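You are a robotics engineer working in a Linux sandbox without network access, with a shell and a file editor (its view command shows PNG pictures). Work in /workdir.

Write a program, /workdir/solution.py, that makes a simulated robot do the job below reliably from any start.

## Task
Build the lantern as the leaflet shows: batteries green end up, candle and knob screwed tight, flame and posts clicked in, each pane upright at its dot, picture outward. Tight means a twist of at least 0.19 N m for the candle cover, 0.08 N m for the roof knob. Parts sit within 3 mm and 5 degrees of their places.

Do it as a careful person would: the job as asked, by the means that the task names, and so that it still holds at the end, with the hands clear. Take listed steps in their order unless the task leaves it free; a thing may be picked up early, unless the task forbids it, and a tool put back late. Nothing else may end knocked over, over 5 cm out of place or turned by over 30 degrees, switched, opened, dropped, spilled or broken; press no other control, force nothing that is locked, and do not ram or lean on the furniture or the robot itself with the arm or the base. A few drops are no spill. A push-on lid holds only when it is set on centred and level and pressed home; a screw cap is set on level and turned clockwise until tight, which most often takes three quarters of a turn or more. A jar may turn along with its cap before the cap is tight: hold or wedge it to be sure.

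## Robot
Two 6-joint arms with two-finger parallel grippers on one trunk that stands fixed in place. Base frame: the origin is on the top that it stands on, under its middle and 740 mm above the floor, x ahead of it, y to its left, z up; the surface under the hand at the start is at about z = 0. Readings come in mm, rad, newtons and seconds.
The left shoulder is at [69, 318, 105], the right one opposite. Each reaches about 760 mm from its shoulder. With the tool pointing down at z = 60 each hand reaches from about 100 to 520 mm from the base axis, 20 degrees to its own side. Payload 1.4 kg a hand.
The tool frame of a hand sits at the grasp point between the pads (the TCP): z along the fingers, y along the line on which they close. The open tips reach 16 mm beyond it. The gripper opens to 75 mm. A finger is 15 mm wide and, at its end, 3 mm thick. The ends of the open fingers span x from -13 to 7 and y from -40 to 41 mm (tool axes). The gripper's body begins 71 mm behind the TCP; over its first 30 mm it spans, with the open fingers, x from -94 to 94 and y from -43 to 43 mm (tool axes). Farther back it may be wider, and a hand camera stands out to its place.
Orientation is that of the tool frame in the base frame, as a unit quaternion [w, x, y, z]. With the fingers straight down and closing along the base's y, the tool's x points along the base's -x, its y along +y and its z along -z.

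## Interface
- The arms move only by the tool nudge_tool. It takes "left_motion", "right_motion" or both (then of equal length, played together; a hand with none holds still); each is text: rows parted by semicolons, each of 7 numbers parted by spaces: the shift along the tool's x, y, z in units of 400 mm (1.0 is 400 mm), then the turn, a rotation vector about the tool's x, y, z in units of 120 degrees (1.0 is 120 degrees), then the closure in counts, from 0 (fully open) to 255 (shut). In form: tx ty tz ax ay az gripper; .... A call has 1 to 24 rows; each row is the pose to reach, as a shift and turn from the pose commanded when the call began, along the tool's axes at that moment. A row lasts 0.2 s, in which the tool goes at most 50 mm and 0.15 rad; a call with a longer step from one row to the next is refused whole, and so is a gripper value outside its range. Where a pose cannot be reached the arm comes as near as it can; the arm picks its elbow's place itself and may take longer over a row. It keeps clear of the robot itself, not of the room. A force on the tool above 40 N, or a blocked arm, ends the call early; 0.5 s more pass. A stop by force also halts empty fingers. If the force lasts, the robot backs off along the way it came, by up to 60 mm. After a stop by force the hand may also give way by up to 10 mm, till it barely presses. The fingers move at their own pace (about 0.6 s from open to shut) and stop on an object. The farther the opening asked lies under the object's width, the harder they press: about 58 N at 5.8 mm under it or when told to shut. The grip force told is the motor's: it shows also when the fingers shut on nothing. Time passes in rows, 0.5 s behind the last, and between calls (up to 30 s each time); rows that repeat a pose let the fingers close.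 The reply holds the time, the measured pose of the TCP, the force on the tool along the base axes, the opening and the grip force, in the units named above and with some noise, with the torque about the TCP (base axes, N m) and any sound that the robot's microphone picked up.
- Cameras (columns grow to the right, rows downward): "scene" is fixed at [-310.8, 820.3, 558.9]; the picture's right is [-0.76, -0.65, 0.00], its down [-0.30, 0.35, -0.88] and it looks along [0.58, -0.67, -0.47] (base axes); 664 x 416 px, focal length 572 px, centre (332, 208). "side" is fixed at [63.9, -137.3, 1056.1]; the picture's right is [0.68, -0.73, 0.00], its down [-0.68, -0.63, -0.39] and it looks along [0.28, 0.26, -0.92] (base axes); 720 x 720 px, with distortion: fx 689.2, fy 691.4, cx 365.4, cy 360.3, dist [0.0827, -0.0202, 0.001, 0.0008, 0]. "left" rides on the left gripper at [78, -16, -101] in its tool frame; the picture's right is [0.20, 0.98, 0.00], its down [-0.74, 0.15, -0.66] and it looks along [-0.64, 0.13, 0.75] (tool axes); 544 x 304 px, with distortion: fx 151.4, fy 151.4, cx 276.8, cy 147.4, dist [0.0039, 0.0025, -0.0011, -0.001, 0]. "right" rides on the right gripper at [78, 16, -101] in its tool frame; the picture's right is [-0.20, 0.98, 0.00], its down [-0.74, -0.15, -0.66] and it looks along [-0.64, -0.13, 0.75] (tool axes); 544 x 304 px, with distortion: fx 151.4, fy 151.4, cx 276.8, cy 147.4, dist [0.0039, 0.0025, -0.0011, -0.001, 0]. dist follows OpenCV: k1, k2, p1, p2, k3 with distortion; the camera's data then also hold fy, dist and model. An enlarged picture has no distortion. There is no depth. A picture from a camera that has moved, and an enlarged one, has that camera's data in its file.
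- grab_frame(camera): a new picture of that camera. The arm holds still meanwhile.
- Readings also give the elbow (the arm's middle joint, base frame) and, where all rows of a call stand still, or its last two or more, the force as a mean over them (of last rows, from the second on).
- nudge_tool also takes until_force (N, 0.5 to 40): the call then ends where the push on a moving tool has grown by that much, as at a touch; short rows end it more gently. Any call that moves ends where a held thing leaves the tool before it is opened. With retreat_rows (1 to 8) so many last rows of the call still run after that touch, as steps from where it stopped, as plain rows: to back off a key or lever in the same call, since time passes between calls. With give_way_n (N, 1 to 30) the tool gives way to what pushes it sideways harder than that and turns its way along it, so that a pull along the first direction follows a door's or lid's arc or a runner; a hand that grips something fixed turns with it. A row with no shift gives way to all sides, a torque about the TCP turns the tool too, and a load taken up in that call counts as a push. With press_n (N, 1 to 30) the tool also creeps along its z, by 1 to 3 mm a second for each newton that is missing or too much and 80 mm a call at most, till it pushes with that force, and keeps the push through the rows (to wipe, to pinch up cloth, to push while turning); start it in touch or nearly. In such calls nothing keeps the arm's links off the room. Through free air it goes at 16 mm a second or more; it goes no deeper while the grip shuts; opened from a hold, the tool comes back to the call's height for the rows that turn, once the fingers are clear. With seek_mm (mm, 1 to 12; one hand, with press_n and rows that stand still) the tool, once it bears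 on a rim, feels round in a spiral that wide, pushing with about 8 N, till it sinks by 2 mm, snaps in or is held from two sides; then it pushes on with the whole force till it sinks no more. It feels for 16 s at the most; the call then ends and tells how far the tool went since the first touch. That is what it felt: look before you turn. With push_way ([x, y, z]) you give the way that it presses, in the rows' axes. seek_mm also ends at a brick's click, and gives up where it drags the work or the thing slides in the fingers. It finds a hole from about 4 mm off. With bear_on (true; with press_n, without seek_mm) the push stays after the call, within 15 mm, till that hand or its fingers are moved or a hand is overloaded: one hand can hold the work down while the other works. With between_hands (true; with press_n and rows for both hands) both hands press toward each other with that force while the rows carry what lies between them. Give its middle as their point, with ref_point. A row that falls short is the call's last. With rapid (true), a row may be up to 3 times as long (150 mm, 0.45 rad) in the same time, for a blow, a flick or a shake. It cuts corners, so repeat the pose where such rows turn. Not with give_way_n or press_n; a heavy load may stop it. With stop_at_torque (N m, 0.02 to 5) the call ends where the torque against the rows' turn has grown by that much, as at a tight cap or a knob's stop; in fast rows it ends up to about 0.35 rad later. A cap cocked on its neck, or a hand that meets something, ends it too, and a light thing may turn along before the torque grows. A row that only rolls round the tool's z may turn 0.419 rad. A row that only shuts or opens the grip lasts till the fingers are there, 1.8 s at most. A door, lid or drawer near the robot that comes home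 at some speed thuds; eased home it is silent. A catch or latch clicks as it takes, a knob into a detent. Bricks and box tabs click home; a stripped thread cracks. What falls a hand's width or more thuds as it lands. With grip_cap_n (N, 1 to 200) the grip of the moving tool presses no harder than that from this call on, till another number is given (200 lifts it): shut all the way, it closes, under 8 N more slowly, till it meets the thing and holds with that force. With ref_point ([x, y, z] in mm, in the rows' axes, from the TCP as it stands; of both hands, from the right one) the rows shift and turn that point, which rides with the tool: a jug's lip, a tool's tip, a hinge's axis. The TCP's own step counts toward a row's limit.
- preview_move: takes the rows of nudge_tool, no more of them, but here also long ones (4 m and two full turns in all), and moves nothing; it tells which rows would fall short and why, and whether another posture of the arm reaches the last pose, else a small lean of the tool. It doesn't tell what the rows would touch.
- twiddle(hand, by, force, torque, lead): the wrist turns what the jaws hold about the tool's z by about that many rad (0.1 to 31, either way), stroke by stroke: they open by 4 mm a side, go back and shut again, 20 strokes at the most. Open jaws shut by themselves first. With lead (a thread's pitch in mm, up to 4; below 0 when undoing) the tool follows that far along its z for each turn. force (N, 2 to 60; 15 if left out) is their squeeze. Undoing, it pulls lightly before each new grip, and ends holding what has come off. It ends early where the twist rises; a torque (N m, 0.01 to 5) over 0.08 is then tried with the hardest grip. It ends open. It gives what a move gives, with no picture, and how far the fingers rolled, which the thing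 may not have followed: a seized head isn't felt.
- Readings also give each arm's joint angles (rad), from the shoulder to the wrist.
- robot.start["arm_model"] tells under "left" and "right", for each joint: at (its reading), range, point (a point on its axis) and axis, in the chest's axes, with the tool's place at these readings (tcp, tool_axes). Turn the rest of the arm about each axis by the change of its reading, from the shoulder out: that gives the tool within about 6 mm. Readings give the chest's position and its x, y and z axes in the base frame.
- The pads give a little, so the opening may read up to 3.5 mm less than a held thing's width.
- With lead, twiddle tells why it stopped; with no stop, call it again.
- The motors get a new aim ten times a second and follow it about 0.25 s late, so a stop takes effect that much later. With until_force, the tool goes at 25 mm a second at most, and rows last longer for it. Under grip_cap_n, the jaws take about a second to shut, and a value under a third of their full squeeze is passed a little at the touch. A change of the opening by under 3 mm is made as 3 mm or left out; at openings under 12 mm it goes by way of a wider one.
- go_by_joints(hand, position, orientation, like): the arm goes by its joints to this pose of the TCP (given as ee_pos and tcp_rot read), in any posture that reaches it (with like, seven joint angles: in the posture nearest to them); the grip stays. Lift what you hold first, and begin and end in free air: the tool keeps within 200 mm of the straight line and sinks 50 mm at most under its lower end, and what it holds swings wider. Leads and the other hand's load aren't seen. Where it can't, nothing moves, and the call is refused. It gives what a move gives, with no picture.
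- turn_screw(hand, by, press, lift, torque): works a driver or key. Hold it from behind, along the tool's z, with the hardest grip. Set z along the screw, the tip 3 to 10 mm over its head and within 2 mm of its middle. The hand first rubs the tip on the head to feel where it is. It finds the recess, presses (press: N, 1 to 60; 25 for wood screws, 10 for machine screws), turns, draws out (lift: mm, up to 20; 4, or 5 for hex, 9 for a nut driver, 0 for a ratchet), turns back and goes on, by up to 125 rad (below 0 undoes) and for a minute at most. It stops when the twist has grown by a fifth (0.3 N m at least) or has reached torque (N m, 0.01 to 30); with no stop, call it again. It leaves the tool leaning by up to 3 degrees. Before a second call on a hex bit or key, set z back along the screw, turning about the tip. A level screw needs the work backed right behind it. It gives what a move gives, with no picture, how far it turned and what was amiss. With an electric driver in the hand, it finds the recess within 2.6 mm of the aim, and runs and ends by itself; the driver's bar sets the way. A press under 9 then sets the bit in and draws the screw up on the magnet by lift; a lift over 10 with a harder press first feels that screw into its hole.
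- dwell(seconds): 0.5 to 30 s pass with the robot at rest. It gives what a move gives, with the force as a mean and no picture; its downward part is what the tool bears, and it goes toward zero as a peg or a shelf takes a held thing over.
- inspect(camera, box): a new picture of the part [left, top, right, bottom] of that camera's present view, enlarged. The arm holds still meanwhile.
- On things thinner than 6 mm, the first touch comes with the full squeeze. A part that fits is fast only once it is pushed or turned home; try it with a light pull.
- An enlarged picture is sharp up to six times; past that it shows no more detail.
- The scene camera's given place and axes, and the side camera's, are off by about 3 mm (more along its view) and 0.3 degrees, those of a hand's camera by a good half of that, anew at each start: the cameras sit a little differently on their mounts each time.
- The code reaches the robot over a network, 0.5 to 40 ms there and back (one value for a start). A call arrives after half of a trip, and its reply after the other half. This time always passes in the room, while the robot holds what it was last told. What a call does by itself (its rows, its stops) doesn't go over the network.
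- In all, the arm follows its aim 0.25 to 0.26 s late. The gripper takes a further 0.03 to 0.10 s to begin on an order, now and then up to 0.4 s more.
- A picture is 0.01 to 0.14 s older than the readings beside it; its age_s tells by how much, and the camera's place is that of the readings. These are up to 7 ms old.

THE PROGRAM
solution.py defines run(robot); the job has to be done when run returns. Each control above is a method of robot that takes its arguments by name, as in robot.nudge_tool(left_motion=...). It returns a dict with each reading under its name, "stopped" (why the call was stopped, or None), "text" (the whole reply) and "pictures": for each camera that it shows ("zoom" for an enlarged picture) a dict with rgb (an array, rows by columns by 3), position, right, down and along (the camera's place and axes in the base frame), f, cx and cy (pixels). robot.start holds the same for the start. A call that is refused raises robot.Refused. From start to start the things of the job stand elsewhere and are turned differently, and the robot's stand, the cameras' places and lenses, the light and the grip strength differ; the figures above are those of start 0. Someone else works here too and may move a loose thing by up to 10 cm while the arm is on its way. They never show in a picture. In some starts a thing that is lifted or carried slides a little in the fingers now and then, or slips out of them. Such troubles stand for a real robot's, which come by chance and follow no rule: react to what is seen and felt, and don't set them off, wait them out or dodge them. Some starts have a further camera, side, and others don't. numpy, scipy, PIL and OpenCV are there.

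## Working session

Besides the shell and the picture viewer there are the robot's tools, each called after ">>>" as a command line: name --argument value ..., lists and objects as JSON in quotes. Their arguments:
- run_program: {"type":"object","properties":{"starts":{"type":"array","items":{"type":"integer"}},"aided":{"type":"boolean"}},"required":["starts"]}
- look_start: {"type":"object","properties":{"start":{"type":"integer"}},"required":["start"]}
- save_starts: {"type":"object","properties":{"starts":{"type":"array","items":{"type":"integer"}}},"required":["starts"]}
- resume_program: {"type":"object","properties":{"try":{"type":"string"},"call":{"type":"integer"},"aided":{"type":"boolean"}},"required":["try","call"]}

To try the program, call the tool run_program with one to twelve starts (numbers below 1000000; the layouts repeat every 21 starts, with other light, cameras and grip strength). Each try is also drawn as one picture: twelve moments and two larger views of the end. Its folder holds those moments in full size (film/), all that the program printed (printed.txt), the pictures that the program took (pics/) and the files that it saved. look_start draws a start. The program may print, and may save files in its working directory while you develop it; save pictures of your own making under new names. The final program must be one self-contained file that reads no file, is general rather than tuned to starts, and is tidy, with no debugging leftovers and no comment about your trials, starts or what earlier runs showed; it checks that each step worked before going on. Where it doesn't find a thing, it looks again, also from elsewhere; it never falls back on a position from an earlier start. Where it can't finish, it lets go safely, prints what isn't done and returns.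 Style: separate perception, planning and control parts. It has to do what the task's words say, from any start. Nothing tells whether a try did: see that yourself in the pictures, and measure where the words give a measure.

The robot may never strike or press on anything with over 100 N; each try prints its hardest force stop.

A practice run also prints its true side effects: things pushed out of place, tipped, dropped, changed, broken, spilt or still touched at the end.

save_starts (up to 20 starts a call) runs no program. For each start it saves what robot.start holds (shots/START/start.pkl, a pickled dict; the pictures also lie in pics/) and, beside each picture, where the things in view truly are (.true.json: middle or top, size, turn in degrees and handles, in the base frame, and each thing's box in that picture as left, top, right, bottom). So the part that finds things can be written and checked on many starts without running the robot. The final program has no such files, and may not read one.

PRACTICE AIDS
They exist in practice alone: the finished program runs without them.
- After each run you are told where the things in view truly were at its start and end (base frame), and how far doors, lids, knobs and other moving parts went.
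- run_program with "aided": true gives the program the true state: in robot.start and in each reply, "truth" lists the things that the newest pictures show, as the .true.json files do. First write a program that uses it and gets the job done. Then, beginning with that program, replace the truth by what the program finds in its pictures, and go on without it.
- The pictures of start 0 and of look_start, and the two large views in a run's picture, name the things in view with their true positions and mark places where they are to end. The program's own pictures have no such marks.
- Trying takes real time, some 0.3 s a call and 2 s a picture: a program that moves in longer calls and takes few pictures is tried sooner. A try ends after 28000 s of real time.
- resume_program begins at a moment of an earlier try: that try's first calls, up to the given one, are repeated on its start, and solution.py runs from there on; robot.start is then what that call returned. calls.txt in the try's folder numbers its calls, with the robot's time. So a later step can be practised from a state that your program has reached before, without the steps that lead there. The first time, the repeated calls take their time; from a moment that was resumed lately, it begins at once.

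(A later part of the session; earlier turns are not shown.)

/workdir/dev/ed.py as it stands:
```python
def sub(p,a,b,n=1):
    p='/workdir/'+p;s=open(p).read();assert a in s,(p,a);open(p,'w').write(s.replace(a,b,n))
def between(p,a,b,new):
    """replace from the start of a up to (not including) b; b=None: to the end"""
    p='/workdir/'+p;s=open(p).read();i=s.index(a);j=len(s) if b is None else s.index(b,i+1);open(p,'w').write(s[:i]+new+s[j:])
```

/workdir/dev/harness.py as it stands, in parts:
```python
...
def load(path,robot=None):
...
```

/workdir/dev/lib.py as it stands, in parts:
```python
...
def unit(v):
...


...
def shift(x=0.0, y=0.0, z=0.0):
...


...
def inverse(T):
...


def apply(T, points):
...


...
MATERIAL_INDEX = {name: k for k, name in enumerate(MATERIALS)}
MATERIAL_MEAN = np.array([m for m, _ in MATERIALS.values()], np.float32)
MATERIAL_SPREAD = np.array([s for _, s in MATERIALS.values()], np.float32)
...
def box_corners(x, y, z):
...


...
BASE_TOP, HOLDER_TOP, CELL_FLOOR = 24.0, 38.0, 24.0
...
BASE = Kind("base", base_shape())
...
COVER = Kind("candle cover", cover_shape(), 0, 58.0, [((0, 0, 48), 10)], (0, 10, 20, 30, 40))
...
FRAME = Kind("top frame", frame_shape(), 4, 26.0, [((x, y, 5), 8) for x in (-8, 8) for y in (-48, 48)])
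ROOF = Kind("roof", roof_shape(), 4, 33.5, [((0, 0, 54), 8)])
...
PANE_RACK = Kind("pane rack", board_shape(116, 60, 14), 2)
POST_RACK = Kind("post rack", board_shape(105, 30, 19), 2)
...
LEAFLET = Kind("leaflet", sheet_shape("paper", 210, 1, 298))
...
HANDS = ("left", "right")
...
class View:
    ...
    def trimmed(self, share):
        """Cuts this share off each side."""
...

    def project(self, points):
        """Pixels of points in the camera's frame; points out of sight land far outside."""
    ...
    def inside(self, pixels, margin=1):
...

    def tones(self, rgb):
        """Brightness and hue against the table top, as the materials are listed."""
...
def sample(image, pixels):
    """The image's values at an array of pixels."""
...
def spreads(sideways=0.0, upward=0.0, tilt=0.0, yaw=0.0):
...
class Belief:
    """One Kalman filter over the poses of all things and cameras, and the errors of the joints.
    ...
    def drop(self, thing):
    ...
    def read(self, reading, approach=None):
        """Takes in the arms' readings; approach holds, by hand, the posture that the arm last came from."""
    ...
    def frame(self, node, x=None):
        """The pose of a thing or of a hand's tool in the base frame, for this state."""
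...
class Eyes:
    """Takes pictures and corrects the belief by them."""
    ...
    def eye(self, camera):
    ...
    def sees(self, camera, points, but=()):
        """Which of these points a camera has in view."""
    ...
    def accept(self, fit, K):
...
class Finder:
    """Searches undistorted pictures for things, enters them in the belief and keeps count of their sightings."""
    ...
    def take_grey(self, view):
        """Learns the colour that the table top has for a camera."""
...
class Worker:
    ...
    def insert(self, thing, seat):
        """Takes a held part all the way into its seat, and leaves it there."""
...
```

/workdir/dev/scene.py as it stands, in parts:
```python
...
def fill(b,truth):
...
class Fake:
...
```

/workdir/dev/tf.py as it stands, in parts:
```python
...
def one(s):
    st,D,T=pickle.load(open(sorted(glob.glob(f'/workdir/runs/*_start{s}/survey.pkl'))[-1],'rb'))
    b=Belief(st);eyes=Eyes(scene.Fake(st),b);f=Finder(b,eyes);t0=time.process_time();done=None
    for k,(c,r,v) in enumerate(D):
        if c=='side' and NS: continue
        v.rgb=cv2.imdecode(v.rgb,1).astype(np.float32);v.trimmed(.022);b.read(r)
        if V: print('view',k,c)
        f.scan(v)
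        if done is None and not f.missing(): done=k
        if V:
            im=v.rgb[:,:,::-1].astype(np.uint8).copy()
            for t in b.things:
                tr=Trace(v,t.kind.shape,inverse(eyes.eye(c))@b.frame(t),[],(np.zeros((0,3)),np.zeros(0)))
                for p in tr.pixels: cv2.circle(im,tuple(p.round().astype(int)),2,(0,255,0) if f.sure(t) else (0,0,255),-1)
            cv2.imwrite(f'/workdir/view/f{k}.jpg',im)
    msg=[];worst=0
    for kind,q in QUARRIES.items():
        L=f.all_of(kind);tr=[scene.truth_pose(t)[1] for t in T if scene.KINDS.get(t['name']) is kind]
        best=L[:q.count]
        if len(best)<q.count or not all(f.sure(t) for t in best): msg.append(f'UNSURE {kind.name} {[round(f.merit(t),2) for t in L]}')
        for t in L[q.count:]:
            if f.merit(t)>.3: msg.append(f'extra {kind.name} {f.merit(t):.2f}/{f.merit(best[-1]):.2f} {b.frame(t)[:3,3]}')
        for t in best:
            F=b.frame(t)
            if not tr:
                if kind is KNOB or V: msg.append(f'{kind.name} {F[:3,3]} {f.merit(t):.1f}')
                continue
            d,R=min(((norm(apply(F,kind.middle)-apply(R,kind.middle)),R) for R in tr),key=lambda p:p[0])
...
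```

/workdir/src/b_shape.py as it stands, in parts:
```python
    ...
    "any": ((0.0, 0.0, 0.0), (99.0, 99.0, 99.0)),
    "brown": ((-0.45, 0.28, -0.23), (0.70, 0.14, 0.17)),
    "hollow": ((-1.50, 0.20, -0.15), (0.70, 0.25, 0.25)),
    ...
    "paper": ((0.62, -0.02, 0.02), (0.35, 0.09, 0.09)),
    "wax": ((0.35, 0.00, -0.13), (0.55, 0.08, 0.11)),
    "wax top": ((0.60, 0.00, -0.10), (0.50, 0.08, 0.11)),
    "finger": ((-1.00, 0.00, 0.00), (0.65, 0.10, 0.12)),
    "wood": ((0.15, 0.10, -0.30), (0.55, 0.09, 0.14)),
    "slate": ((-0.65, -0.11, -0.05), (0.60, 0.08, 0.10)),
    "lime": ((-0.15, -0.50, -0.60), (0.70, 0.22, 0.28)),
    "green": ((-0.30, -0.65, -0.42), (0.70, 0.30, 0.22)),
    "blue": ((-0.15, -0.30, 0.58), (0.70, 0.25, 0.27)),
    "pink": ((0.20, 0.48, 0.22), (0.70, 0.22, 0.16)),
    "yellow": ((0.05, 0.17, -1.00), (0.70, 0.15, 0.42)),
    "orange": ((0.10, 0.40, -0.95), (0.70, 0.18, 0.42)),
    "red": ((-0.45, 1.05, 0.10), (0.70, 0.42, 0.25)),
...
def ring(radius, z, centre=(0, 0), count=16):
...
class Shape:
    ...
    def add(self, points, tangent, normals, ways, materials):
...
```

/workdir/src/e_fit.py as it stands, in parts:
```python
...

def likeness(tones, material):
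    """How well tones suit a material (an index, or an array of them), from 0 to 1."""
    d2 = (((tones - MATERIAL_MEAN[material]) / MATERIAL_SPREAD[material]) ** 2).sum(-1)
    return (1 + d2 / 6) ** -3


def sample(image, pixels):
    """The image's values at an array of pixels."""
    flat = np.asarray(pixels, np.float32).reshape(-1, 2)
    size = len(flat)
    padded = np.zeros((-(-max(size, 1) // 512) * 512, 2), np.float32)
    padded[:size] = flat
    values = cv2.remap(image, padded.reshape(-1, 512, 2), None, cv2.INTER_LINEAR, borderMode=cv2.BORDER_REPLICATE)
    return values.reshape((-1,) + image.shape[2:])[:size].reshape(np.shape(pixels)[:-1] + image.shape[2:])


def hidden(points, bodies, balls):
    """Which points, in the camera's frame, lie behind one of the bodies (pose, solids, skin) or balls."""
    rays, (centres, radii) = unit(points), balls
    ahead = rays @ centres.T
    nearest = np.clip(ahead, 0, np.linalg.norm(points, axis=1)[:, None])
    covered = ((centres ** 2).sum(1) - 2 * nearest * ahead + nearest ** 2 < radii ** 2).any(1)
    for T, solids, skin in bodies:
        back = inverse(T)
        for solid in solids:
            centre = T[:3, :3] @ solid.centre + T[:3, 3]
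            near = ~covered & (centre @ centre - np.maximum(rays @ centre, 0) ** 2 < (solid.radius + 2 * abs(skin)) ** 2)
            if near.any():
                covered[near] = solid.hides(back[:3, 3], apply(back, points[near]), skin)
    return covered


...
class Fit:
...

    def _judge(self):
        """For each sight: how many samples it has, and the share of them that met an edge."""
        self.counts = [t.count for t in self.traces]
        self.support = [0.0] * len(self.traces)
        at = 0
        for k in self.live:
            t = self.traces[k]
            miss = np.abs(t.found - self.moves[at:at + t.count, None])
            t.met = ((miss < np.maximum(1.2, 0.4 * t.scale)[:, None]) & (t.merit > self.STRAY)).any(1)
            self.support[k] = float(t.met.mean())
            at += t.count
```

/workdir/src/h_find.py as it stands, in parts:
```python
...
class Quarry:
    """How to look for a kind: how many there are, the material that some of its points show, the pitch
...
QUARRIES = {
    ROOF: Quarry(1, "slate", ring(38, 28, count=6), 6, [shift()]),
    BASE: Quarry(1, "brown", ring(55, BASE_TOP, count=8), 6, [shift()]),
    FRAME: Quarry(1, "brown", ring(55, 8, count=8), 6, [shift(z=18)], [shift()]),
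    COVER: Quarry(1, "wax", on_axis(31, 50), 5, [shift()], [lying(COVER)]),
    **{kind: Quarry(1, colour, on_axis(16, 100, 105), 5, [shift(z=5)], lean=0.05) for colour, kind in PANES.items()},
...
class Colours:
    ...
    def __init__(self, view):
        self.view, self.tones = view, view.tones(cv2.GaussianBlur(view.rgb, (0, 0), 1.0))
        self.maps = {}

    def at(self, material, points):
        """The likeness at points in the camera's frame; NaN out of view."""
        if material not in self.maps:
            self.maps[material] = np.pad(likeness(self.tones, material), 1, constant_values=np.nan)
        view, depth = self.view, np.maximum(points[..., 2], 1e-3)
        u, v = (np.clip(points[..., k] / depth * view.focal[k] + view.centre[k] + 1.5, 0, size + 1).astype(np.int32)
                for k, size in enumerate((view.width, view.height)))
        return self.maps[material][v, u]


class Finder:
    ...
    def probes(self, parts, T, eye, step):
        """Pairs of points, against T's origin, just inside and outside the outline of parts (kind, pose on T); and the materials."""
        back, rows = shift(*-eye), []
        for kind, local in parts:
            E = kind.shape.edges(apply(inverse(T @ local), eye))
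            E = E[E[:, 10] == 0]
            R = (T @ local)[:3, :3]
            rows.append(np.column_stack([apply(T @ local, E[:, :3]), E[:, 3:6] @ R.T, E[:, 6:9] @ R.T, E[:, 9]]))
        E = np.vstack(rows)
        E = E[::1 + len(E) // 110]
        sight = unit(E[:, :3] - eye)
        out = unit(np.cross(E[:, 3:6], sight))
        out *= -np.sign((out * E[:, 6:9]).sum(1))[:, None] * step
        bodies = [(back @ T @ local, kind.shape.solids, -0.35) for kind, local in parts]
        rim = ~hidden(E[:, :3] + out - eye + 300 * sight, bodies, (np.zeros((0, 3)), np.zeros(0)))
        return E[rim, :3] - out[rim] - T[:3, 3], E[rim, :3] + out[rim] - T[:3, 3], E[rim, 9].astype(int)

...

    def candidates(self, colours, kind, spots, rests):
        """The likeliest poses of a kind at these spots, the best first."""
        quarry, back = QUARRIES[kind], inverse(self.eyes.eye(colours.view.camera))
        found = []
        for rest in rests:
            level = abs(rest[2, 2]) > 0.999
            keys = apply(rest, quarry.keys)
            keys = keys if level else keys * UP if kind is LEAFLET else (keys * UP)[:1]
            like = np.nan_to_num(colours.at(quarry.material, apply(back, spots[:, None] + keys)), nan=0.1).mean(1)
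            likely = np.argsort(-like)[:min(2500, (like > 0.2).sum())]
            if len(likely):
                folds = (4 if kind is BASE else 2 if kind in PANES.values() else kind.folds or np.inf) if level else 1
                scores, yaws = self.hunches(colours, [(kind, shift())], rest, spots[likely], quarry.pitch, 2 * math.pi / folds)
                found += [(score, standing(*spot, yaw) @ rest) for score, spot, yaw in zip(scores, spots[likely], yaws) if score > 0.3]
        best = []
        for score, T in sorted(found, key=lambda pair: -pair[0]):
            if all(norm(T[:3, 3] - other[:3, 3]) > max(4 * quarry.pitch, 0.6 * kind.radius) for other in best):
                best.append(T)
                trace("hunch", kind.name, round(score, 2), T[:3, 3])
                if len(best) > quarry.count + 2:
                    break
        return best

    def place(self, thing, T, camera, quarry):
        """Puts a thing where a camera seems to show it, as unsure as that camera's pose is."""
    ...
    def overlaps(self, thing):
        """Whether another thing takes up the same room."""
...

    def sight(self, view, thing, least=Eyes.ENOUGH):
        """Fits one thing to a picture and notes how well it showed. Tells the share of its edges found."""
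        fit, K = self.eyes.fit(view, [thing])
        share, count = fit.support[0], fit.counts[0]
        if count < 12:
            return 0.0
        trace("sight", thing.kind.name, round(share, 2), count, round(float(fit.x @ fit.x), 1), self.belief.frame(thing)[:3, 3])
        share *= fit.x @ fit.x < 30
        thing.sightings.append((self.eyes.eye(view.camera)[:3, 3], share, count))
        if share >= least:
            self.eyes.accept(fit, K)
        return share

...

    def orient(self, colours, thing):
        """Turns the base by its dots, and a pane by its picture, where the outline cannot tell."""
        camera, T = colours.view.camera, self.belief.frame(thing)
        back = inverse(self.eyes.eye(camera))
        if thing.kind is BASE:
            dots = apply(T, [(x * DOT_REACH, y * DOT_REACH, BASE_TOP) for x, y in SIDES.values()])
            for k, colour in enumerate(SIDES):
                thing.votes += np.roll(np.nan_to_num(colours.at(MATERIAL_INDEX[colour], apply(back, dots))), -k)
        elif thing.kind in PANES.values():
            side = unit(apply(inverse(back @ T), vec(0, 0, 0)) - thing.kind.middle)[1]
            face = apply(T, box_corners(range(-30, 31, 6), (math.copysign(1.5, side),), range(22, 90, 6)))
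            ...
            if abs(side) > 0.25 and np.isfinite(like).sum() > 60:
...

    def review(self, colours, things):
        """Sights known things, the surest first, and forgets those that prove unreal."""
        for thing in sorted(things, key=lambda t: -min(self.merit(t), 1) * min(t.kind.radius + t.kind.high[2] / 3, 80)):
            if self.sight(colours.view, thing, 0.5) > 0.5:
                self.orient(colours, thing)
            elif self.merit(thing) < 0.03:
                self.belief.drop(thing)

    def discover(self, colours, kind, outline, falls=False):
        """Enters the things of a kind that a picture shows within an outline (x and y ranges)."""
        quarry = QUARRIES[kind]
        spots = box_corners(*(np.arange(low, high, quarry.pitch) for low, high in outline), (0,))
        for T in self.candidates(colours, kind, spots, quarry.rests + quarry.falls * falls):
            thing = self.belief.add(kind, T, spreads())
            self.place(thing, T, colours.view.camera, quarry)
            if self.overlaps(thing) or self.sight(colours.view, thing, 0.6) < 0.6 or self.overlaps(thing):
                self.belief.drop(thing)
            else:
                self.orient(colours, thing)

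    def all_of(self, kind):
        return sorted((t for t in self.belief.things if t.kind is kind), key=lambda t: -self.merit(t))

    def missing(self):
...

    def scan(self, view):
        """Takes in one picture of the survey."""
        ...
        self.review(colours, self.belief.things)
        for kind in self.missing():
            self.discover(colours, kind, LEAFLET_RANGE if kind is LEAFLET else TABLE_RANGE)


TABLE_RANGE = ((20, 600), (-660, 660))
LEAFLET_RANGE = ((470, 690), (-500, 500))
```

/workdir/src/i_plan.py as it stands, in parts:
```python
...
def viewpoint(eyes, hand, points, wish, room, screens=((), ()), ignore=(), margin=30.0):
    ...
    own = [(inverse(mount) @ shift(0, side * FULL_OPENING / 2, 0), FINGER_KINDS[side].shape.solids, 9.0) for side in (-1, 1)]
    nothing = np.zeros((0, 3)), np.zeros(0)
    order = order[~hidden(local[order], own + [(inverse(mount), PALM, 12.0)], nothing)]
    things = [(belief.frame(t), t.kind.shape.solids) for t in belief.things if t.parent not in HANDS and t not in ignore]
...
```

```bash
cd /workdir/dev && cat > tg.py <<'EOF'
"""oracle pass: tone statistics of materials"""
import sys,pickle,glob,time
sys.path.insert(0,'/workdir/dev')
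from lib import *
import lib,scene
lib.trace=lambda *a:0
def one(s):
    st,D,T=pickle.load(open(sorted(glob.glob(f'/workdir/runs/*_start{s}/survey.pkl'))[-1],'rb'))
    b=Belief(st);eyes=Eyes(scene.Fake(st),b);f=Finder(b,eyes);th=scene.fill(b,T);out=[];tab=[]
    for k,(c,r,v) in enumerate(D):
        v.rgb=cv2.imdecode(v.rgb,1).astype(np.float32);v.trimmed(.022);b.read(r);f.take_grey(v)
        for t in sorted(b.things,key=lambda t:-t.kind.radius*(t.kind not in(POST_RACK,PANE_RACK))):
            fit,K=eyes.fit(v,[t])
            if fit.counts[0]>=12 and fit.support[0]>.5 and fit.x@fit.x<25: eyes.accept(fit,K)
        for t in b.things:
            fit,K=eyes.fit(v,[t]);tr=fit.traces[0]
            if tr.count<12: continue
            a=v.tones(sample(v.rgb,tr.pixels-tr.normal*3));o=v.tones(sample(v.rgb,tr.pixels+tr.normal*3))
            miss=np.abs(tr.found-fit.moves[:,None]);m=(tr.merit*(miss<np.maximum(1.2,.4*tr.scale)[:,None])).max(1)
            out.append((s,c,t.kind.name,fit.support[0],tr.count,m.mean(),a,o,tr.inner,tr.met))
        P=box_corners(range(60,540,20),range(-400,500,20),(0,));px=v.project(apply(inverse(eyes.eye(c)),P[eyes.sees(c,P)]));tab.append((s,c,v.tones(sample(v.rgb,px[v.inside(px)]))))
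    return out,tab
if __name__=='__main__':
    import multiprocessing as mp
    with mp.Pool(2) as p: R=p.map(one,[105,1]+list(range(107,126)),1)
    pickle.dump(([x for r in R for x in r[0]],[x for r in R for x in r[1]]),open('/tmp/tg.pkl','wb'))
EOF
export OMP_NUM_THREADS=1; time python3 tg.py; cat > /tmp/t.py <<'EOF'
import sys;sys.path.insert(0,'/workdir/dev')
import pickle
from lib import *
np.set_printoptions(precision=2,suppress=True,linewidth=200)
O,Tb=pickle.load(open('/tmp/tg.pkl','rb'))
grp=lambda c:'hand' if c in HANDS else c
for n in sorted({o[2] for o in O}):
    print(n.ljust(15),*[f"{g} sup{np.percentile([o[3] for o in O if o[2]==n and grp(o[1])==g],[10,50])} mer{np.percentile([o[5] for o in O if o[2]==n and grp(o[1])==g],[10,50])}" for g in('hand','scene','side')])
for m,k in MATERIAL_INDEX.items():
    row=[]
    for g in('hand','scene'):
        A=[o[6][(o[8]==k)&o[9]] for o in O if grp(o[1])==g and o[3]>.45];A=np.vstack(A)
        if len(A)>20: row.append(f"{g} {np.median(A,0)} {(np.percentile(A,84,0)-np.percentile(A,16,0))/2}")
    print(m.ljust(8),MATERIAL_MEAN[k],MATERIAL_SPREAD[k],*row)
for g in('hand','scene','side'):
    A=np.vstack([t[2] for t in Tb if grp(t[1])==g]);print('table',g,np.percentile(A,[3,16,50,84,97],0).T.ravel())
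EOF
python3 /tmp/t.py
```

```text
base            hand sup[0.85 0.97] mer[0.33 0.51] scene sup[0.88 0.93] mer[0.32 0.44] side sup[0.96 0.98] mer[0.5  0.54]
battery         hand sup[0.53 0.84] mer[0.29 0.47] scene sup[0.81 0.9 ] mer[0.36 0.49] side sup[0.8  0.87] mer[0.44 0.51]
butterfly pane  hand sup[0.83 0.97] mer[0.31 0.48] scene sup[0.86 0.96] mer[0.26 0.41] side sup[0.92 0.97] mer[0.42 0.53]
candle cover    hand sup[0.9  0.97] mer[0.23 0.38] scene sup[0.87 0.95] mer[0.24 0.33] side sup[0.87 0.96] mer[0.26 0.37]
fish pane       hand sup[0.72 0.95] mer[0.3  0.45] scene sup[0.69 0.91] mer[0.19 0.49] side sup[0.87 0.98] mer[0.47 0.58]
flame           hand sup[0.71 0.91] mer[0.35 0.55] scene sup[0.68 0.82] mer[0.3  0.38] side sup[0.7  0.81] mer[0.39 0.46]
flower pane     hand sup[0.71 0.95] mer[0.29 0.45] scene sup[0.3  0.94] mer[0.19 0.56] side sup[0.79 0.96] mer[0.49 0.61]
giraffe pane    hand sup[0.75 0.95] mer[0.22 0.36] scene sup[0.75 0.93] mer[0.33 0.46] side sup[0.96 0.98] mer[0.35 0.55]
pane rack       hand sup[0.38 0.85] mer[0.09 0.29] scene sup[0.67 0.89] mer[0.16 0.3 ] side sup[0.63 0.85] mer[0.18 0.26]
post            hand sup[0.85 0.95] mer[0.41 0.53] scene sup[0.82 0.93] mer[0.31 0.46] side sup[0.88 0.97] mer[0.41 0.57]
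post rack       hand sup[0.76 0.94] mer[0.28 0.4 ] scene sup[0.82 0.96] mer[0.29 0.41] side sup[0.88 0.93] mer[0.36 0.41]
roof            hand sup[0.72 0.82] mer[0.26 0.34] scene sup[0.77 0.85] mer[0.26 0.31] side sup[0.75 0.84] mer[0.35 0.4 ]
top frame       hand sup[0.78 0.97] mer[0.38 0.52] scene sup[0.9  0.97] mer[0.4  0.47] side sup[0.87 0.94] mer[0.44 0.51]
any      [0. 0. 0.] [99. 99. 99.]
brown    [-0.45  0.28 -0.23] [0.7  0.14 0.17] hand [-0.5   0.3  -0.27] [0.31 0.05 0.08] scene [-0.58  0.3  -0.29] [0.4  0.05 0.09]
hollow   [-1.5   0.2  -0.15] [0.7  0.25 0.25]
black    [-0.9  -0.01  0.02] [0.7  0.1  0.12] hand [-0.77  0.    0.02] [0.38 0.04 0.03] scene [-1.18  0.01  0.  ] [0.47 0.04 0.04]
paper    [ 0.62 -0.02  0.02] [0.35 0.09 0.09]
wax      [ 0.35  0.   -0.13] [0.55 0.08 0.11] hand [ 0.07  0.06 -0.13] [0.34 0.03 0.04] scene [-0.07  0.07 -0.15] [0.33 0.03 0.04]
wax top  [ 0.6  0.  -0.1] [0.5  0.08 0.11] hand [ 0.56  0.03 -0.12] [0.16 0.05 0.03] scene [ 0.6   0.01 -0.11] [0.17 0.04 0.03]
finger   [-1.  0.  0.] [0.65 0.1  0.12]
wood     [ 0.15  0.1  -0.3 ] [0.55 0.09 0.14] hand [-0.18  0.14 -0.24] [0.41 0.03 0.04] scene [-0.2   0.15 -0.27] [0.45 0.03 0.04]
slate    [-0.65 -0.11 -0.05] [0.6  0.08 0.1 ] hand [-0.58 -0.06 -0.06] [0.21 0.03 0.02] scene [-0.6  -0.04 -0.07] [0.24 0.03 0.03]
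lime     [-0.15 -0.5  -0.6 ] [0.7  0.22 0.28] hand [-0.15 -0.51 -0.72] [0.21 0.07 0.1 ] scene [-0.26 -0.5  -0.72] [0.38 0.08 0.12]
green    [-0.3  -0.65 -0.42] [0.7  0.3  0.22] hand [-0.37 -0.49 -0.5 ] [0.33 0.37 0.12] scene [-0.4  -0.68 -0.51] [0.29 0.37 0.11]
blue     [-0.15 -0.3   0.58] [0.7  0.25 0.27] hand [-0.21 -0.25  0.59] [0.28 0.24 0.2 ] scene [-0.27 -0.26  0.63] [0.21 0.25 0.23]
pink     [0.2  0.48 0.22] [0.7  0.22 0.16] hand [0.09 0.49 0.21] [0.38 0.12 0.12] scene [0.14 0.53 0.25] [0.28 0.13 0.13]
yellow   [ 0.05  0.17 -1.  ] [0.7  0.15 0.42] hand [-0.16  0.2  -1.08] [0.36 0.07 0.36] scene [-0.2   0.2  -1.22] [0.36 0.05 0.62]
orange   [ 0.1   0.4  -0.95] [0.7  0.18 0.42] hand [-0.14  0.4  -1.06] [0.23 0.06 0.22] scene [-0.18  0.39 -0.94] [0.42 0.08 0.26]
red      [-0.45  1.05  0.1 ] [0.7  0.42 0.25]
brass    [-0.35  0.25 -0.8 ] [0.85 0.18 0.4 ] hand [-0.27  0.22 -0.75] [0.24 0.06 0.26] scene [-0.03  0.16 -0.51] [0.42 0.1  0.23]
table hand [-0.67 -0.26  0.02  0.18  0.3  -0.03 -0.02 -0.01  0.02  0.16 -0.26 -0.02  0.01  0.03  0.05]
table scene [-1.1  -0.38 -0.    0.16  0.29 -0.03 -0.02 -0.    0.04  0.18 -0.28 -0.05  0.01  0.02  0.04]
table side [-0.92 -0.29 -0.    0.16  0.26 -0.03 -0.01 -0.    0.02  0.15 -0.26 -0.02  0.01  0.03  0.05]
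real	0m33.234s
user	1m1.908s
sys	0m1.447s
```

```bash
cd /workdir && cat > /tmp/e1.py <<'EOF'
import sys;sys.path.insert(0,'/workdir/dev')
from ed import *
p='src/b_shape.py'
sub(p,'"brown": ((-0.45, 0.28, -0.23)','"brown": ((-0.50, 0.29, -0.26)')
sub(p,'"wax": ((0.35, 0.00, -0.13), (0.55, 0.08, 0.11))','"wax": ((0.15, 0.05, -0.13), (0.65, 0.08, 0.10))')
sub(p,'"wax top": ((0.60, 0.00, -0.10), (0.50, 0.08, 0.11))','"wax top": ((0.57, 0.02, -0.12), (0.45, 0.09, 0.09))')
sub(p,'"wood": ((0.15, 0.10, -0.30), (0.55, 0.09, 0.14))','"wood": ((0.05, 0.14, -0.27), (0.70, 0.08, 0.11))')
sub(p,'"slate": ((-0.65, -0.11, -0.05), (0.60, 0.08, 0.10))','"slate": ((-0.60, -0.065, -0.06), (0.55, 0.07, 0.07))')
sub(p,'"lime": ((-0.15, -0.50, -0.60)','"lime": ((-0.15, -0.50, -0.70)')
sub(p,'"green": ((-0.30, -0.65, -0.42), (0.70, 0.30, 0.22))','"green": ((-0.35, -0.65, -0.48), (0.70, 0.36, 0.24))')
sub(p,'"blue": ((-0.15, -0.30, 0.58), (0.70, 0.25, 0.27))','"blue": ((-0.20, -0.30, 0.62), (0.70, 0.30, 0.30))')
sub(p,'"yellow": ((0.05, 0.17, -1.00), (0.70, 0.15, 0.42))','"yellow": ((-0.10, 0.19, -1.15), (0.70, 0.15, 0.50))')
sub(p,'"orange": ((0.10, 0.40, -0.95)','"orange": ((-0.05, 0.40, -1.02)')
p='src/e_fit.py'
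between(p,'def likeness','def sample','''def likeness(tones, material, strictness=1.0):
    """How well tones suit a material (an index, or an array of them), from 0 to 1."""
    d2 = (((tones - MATERIAL_MEAN[material]) / MATERIAL_SPREAD[material]) ** 2).sum(-1)
    return (1 + d2 * (strictness / 6)) ** -3


''')
between(p,'    def _judge',None,'''    def _judge(self):
        """For each sight: how many samples it has, the share of them that met an edge, and that share by the edges' merit."""
        self.counts = [t.count for t in self.traces]
        self.support, self.quality = [0.0] * len(self.traces), [0.0] * len(self.traces)
        at = 0
        for k in self.live:
            t = self.traces[k]
            miss = np.abs(t.found - self.moves[at:at + t.count, None])
            merit = (t.merit * (miss < np.maximum(1.2, 0.4 * t.scale)[:, None])).max(1)
            t.met = merit > self.STRAY
            self.support[k], self.quality[k] = float(t.met.mean()), float(np.minimum(merit / 0.3, 1).mean())
            at += t.count
''')
p='src/h_find.py'
sub(p,'likeness(self.tones, material), 1,','likeness(self.tones, material, 2.5), 1,')
sub(p,'''            likely = np.argsort(-like)[:min(2500, (like > 0.2).sum())]
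''','''            likely = np.argsort(-like)[:min(4000, (like > 0.12).sum())]
            likely = likely[~self.explained(colours, kind, spots[likely, None] + keys)]
''')
sub(p,'''    def candidates(self''','''    def explained(self, colours, kind, keys):
        """Which sets of key points show something of the same colour that has been sighted in this picture."""
        back = inverse(self.eyes.eye(colours.view.camera))
        bodies = [(back @ self.belief.frame(t), t.kind.shape.solids, 2.0) for t in colours.sighted
                  if QUARRIES[t.kind].material == QUARRIES[kind].material]
        return hidden(3 * apply(back, keys.reshape(-1, 3)), bodies).reshape(keys.shape[:2]).mean(1) > 0.6

    def candidates(self''')
sub(p,'self.maps = {}','self.maps, self.sighted = {}, []')
sub(p,', bodies, (np.zeros((0, 3)), np.zeros(0)))',', bodies)')
sub('src/e_fit.py','def hidden(points, bodies, balls):','def hidden(points, bodies, balls=(np.zeros((0, 3)), np.zeros(0))):')
sub('src/i_plan.py','''    nothing = np.zeros((0, 3)), np.zeros(0)
''','')
sub('src/i_plan.py',', nothing)]',')]')
between(p,'    def sight(self','    def orient','''    def sight(self, colours, thing, least):
        """Fits one thing to a picture and notes how well it showed. Tells whether that was this well."""
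        view = colours.view
        fit, K = self.eyes.fit(view, [thing])
        quality, count = fit.quality[0] * (fit.x @ fit.x < 30), fit.counts[0]
        if count < 14:
            return False
        trace("sight", thing.kind.name, round(quality, 2), count, round(float(fit.x @ fit.x), 1), self.belief.frame(thing)[:3, 3])
        thing.sightings.append((self.eyes.eye(view.camera)[:3, 3], quality, count))
        if quality >= least:
            self.eyes.accept(fit, K)
            self.orient(colours, thing)
            colours.sighted.append(thing)
        return quality >= least

    def merit(self, thing):
        return sum(np.clip(quality - 0.42, -0.15, 0.5) * min(count / 30, 1) for _, quality, count in thing.sightings)

    def sure(self, thing):
        """Whether a thing has shown well from different sides."""
        eyes = np.array([eye for eye, quality, _ in thing.sightings if quality > 0.58]).reshape(-1, 3)
        rays = unit(eyes - apply(self.belief.frame(thing), thing.kind.middle))
        return len(rays) > 1 and (rays @ rays.T).min() < 0.96 and self.merit(thing) > 0.55

''')
between(p,'    def review(self','    def all_of','''    def review(self, colours, things):
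        """Sights known things, the surest first, and forgets those that prove unreal."""
        for thing in sorted(things, key=lambda t: -min(self.merit(t), 1) * min(t.kind.radius + t.kind.high[2] / 3, 80)):
            if not self.sight(colours, thing, 0.5) and self.merit(thing) < 0.08:
                self.belief.drop(thing)

    def discover(self, colours, kind, outline, falls=False):
        """Enters the things of a kind that a picture shows within an outline (x and y ranges)."""
        quarry = QUARRIES[kind]
        spots = box_corners(*(np.arange(low, high, quarry.pitch) for low, high in outline), (0,))
        for T in self.candidates(colours, kind, spots, quarry.rests + quarry.falls * falls):
            if not self.explained(colours, kind, apply(T, quarry.keys)[None])[0]:
                thing = self.belief.add(kind, T, spreads())
                self.place(thing, T, colours.view.camera, quarry)
                if self.overlaps(thing) or not self.sight(colours, thing, 0.6):
                    self.belief.drop(thing)

''')
sub(p,'''    def scan(self, view):''','''    def scan(self, view, kinds=QUARRIES):''')
sub(p,'''        for kind in self.missing():
            self.discover(colours, kind, LEAFLET_RANGE if kind is LEAFLET else TABLE_RANGE)
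''','''        for kind in self.missing():
            if kind in kinds:
                self.discover(colours, kind, LEAFLET_RANGE if kind is LEAFLET else TABLE_RANGE)
''')
sub(p,'''    ROOF: Quarry(1, "slate", ring(38, 28, count=6), 6, [shift()]),
    BASE: Quarry(1, "brown", ring(55, BASE_TOP, count=8), 6, [shift()]),
''','''    BASE: Quarry(1, "brown", ring(55, BASE_TOP, count=8), 6, [shift()]),
    ROOF: Quarry(1, "slate", ring(38, 28, count=6), 6, [shift()]),
''')
sub('dev/tf.py','        f.scan(v)\n','        f.scan(v,QUARRIES if c in HANDS else (BASE,ROOF,FRAME,COVER))\n')
sub('dev/tf.py','[round(f.merit(t),2) for t in L]','[round(float(f.merit(t)),2) for t in L]')
EOF
python3 /tmp/e1.py; dev/build.sh; cd dev; export OMP_NUM_THREADS=1; time python3 tf.py -n 2>&1 | cut -c1-330
```

```text
1 L 1 done@ None cpu11 worst14.4 UNSURE giraffe pane [0.66]; WRONG giraffe pane d14 a3.05 m0.66 [296. 362.   5.]; WRONG fish pane d10 a3.14 m1.00 [388. 473.   5.]; UNSURE battery [1.13, 0.59, 0.14]; knob [ 285. -266.    0.] 1.0; extra bar 1.21/2.04 [513. 410.   0.]
105 L 0 done@ None cpu12 worst11.2 WRONG base d9 a0.01 m2.38 [227. 143.   0.]; WRONG roof d10 a0.01 m1.68 [482. 141.   0.]; WRONG top frame d9 a0.01 m2.95 [ 475. -108.   18.]; WRONG candle cover d9 a0.00 m1.94 [109. -63.   0.]; WRONG giraffe pane d8 a0.00 m0.63 [182. 371.   3.]; WRONG fish pane d11 a3.12 m0.79 [313. 438.   4.]; 
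107 L 2 done@ None cpu11 worst46.8 WRONG base d10 a0.02 m3.20 [256. 167.  -0.]; WRONG roof d11 a0.00 m2.59 [449.  58.   0.]; WRONG top frame d12 a0.01 m2.71 [ 463. -170.   18.]; WRONG candle cover d12 a0.00 m2.29 [133. -56.   0.]; WRONG giraffe pane d11 a0.01 m1.07 [277. 370.   7.]; UNSURE fish pane [0.33, 0.22]; WRONG fish pane
108 L 3 done@ None cpu10 worst12.9 WRONG base d9 a0.01 m1.85 [267. 207.   0.]; WRONG roof d9 a0.01 m1.74 [470. 105.  -0.]; WRONG top frame d12 a0.01 m2.86 [ 450. -121.   18.]; WRONG candle cover d10 a0.00 m2.75 [348.  53.  -0.]; UNSURE giraffe pane [0.31]; WRONG giraffe pane d6 a2.80 m0.31 [265. 365.   5.]; UNSURE fish pane [0.2
110 L 5 done@ None cpu9 worst18.1 UNSURE giraffe pane [0.38]; WRONG fish pane d18 a3.14 m0.62 [357. 523.   6.]; WRONG butterfly pane d11 a0.01 m1.52 [357. 397.   6.]; UNSURE knob [0.42]; knob [235.  41.   0.] 0.4; extra bar 1.21/1.37 [487. 443.  -0.]
109 L 4 done@ None cpu19 worst13.1 UNSURE base [0.3]; UNSURE giraffe pane [0.63]; WRONG giraffe pane d8 a0.01 m0.63 [281.  78.   5.]; UNSURE fish pane [0.44]; WRONG fish pane d12 a0.01 m0.44 [347. 214.   6.]; WRONG butterfly pane d8 a0.01 m2.07 [360.  93.   7.]; WRONG post d12 a0.01 m1.59 [517. 244.  16.]; WRONG post d11 a0.03 m
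111 L 6 done@ None cpu10 worst5.5 UNSURE giraffe pane [0.31]; UNSURE flower pane [0.5]; knob [219. -56.   0.] 1.0; extra bar 0.79/0.94 [472. 383.  -0.]
112 L 7 done@ None cpu9 worst11.1 WRONG giraffe pane d8 a0.00 m2.07 [292. 386.   4.]; WRONG fish pane d11 a3.14 m0.59 [397. 505.   6.]; WRONG flower pane d9 a0.00 m0.86 [312. 505.   4.]; WRONG butterfly pane d9 a0.01 m1.26 [374. 380.   5.]; WRONG post d8 a0.01 m1.97 [484. 355.  18.]; WRONG post d9 a0.01 m1.79 [475. 511.  17.]; W
113 L 8 done@ None cpu15 worst22.6 UNSURE giraffe pane [0.25]; UNSURE fish pane [0.49]; UNSURE flower pane [0.4]; UNSURE post [0.99, 0.42, 0.39, 0.16, 0.14, 0.12, 0.11]; WRONG post d9 a0.04 m0.42 [494.  26.  22.]; WRONG post d23 a0.30 m0.16 [518. 125.  22.]; knob [ 176. -488.    0.] 1.2
114 L 9 done@ None cpu15 worst4.0 UNSURE battery [1.52, 0.98, 0.72]; knob [ 163. -412.    0.] 1.1; extra bar 1.14/1.97 [284.  94.   0.]
115 L 10 done@ None cpu13 worst4.8 UNSURE fish pane [0.58]; UNSURE flower pane [0.12]; UNSURE post [1.82, 1.39, 1.31, 0.49]; WRONG post d4 a0.39 m0.49 [430. 142.  16.]; knob [ 245. -401.    0.] 1.3; extra bar 0.44/2.25 [448. 218.   0.]
116 L 11 done@ None cpu12 worst18.3 UNSURE giraffe pane [0.25, 0.16]; WRONG giraffe pane d18 a2.90 m0.25 [282. 367.   5.]; UNSURE fish pane [0.14]; WRONG fish pane d6 a3.13 m0.14 [305. 501.   5.]; knob [ 190. -120.    0.] 0.8; extra bar 0.53/1.42 [483. 297.  -0.]
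117 L 12 done@ None cpu14 worst22.4 WRONG base d16 a0.01 m1.74 [241. 106.   0.]; WRONG roof d19 a0.01 m1.35 [488.  39.  -0.]; WRONG top frame d16 a0.02 m2.89 [ 453. -202.   18.]; WRONG candle cover d14 a0.00 m1.34 [ 132. -115.    0.]; WRONG giraffe pane d18 a0.01 m1.89 [209. 278.   4.]; WRONG fish pane d18 a3.13 m0.57 [284. 402.
118 L 13 done@ None cpu12 worst23.7 WRONG base d11 a0.02 m1.21 [246. 210.   0.]; WRONG roof d11 a0.02 m2.29 [421. 120.   0.]; WRONG top frame d9 a0.01 m2.50 [378. -95.  18.]; WRONG candle cover d9 a0.00 m1.62 [113.  71.   0.]; UNSURE giraffe pane [0.25]; WRONG giraffe pane d24 a2.84 m0.25 [281. 388.   5.]; UNSURE fish pane [0.15
119 L 14 done@ None cpu13 worst33.3 WRONG base d19 a0.02 m1.05 [244. 174.   0.]; WRONG roof d19 a0.03 m0.72 [435. 156.  -0.]; WRONG top frame d12 a0.02 m2.64 [ 410. -133.   18.]; WRONG candle cover d15 a0.00 m1.95 [335.  16.  -0.]; WRONG giraffe pane d25 a0.02 m1.45 [221. 350.   4.]; UNSURE fish pane [0.38]; WRONG fish pane d29 
120 L 15 done@ None cpu15 worst16.1 WRONG giraffe pane d8 a3.13 m1.03 [197. 120.   6.]; UNSURE fish pane [0.19]; WRONG fish pane d16 a3.12 m0.19 [278. 252.   4.]; WRONG flower pane d12 a0.00 m1.45 [194. 244.   5.]; WRONG butterfly pane d10 a0.01 m1.11 [279. 123.   7.]; WRONG post d9 a0.01 m1.93 [479. 197.  16.]; WRONG post d8 a0
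121 L 16 done@ None cpu10 worst8.2 UNSURE giraffe pane [0.23]; WRONG fish pane d8 a0.01 m0.93 [363. 486.   5.]; WRONG flower pane d4 a3.13 m0.83 [278. 513.   6.]; UNSURE battery [1.42, 1.08]; knob [ 239. -178.    0.] 1.5
123 L 18 done@ None cpu16 worst48.1 UNSURE giraffe pane [0.16]; WRONG giraffe pane d48 a3.13 m0.16 [327. 288.   5.]; UNSURE fish pane [0.42]; WRONG fish pane d11 a0.01 m0.42 [330. 462.   5.]; UNSURE flower pane [0.31]; WRONG flower pane d12 a0.01 m0.31 [263. 440.   4.]; WRONG butterfly pane d11 a0.01 m1.59 [380. 353.   9.]; UNSU
122 L 17 done@ None cpu27 worst95.6 UNSURE base []; UNSURE roof [0.32]; WRONG roof d26 a0.00 m0.32 [ 466. -295.   -0.]; UNSURE top frame [0.35, 0.35]; extra top frame 0.35/0.35 [ 449. -466.   18.]; WRONG top frame d96 a0.03 m0.35 [ 485. -377.   18.]; UNSURE candle cover [0.42]; WRONG candle cover d12 a0.00 m0.42 [ 175. -540.    
124 L 19 done@ None cpu16 worst15.4 UNSURE fish pane [0.66]; WRONG fish pane d15 a0.01 m0.66 [333. 357.   5.]; WRONG flower pane d12 a0.02 m0.55 [250. 350.   4.]; UNSURE post [1.97, 1.79, 1.04, 0.47]; WRONG post d8 a0.03 m1.97 [495. 212.  17.]; WRONG post d9 a0.02 m1.79 [465. 311.  18.]; WRONG post d8 a0.02 m1.04 [478. 261.  19.
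125 L 20 done@ None cpu14 worst23.8 UNSURE fish pane [0.11]; WRONG fish pane d24 a3.07 m0.11 [253. 496.   5.]; UNSURE butterfly pane [1.21]; WRONG butterfly pane d8 a0.01 m1.21 [301. 374.   6.]; knob [ 299. -257.    0.] 1.1; extra bar 0.47/1.50 [453. 392.   0.]; extra bar 0.39/1.50 [212. 386.   0.]
real	2m26.393s
user	4m39.584s
sys	0m3.980s
```

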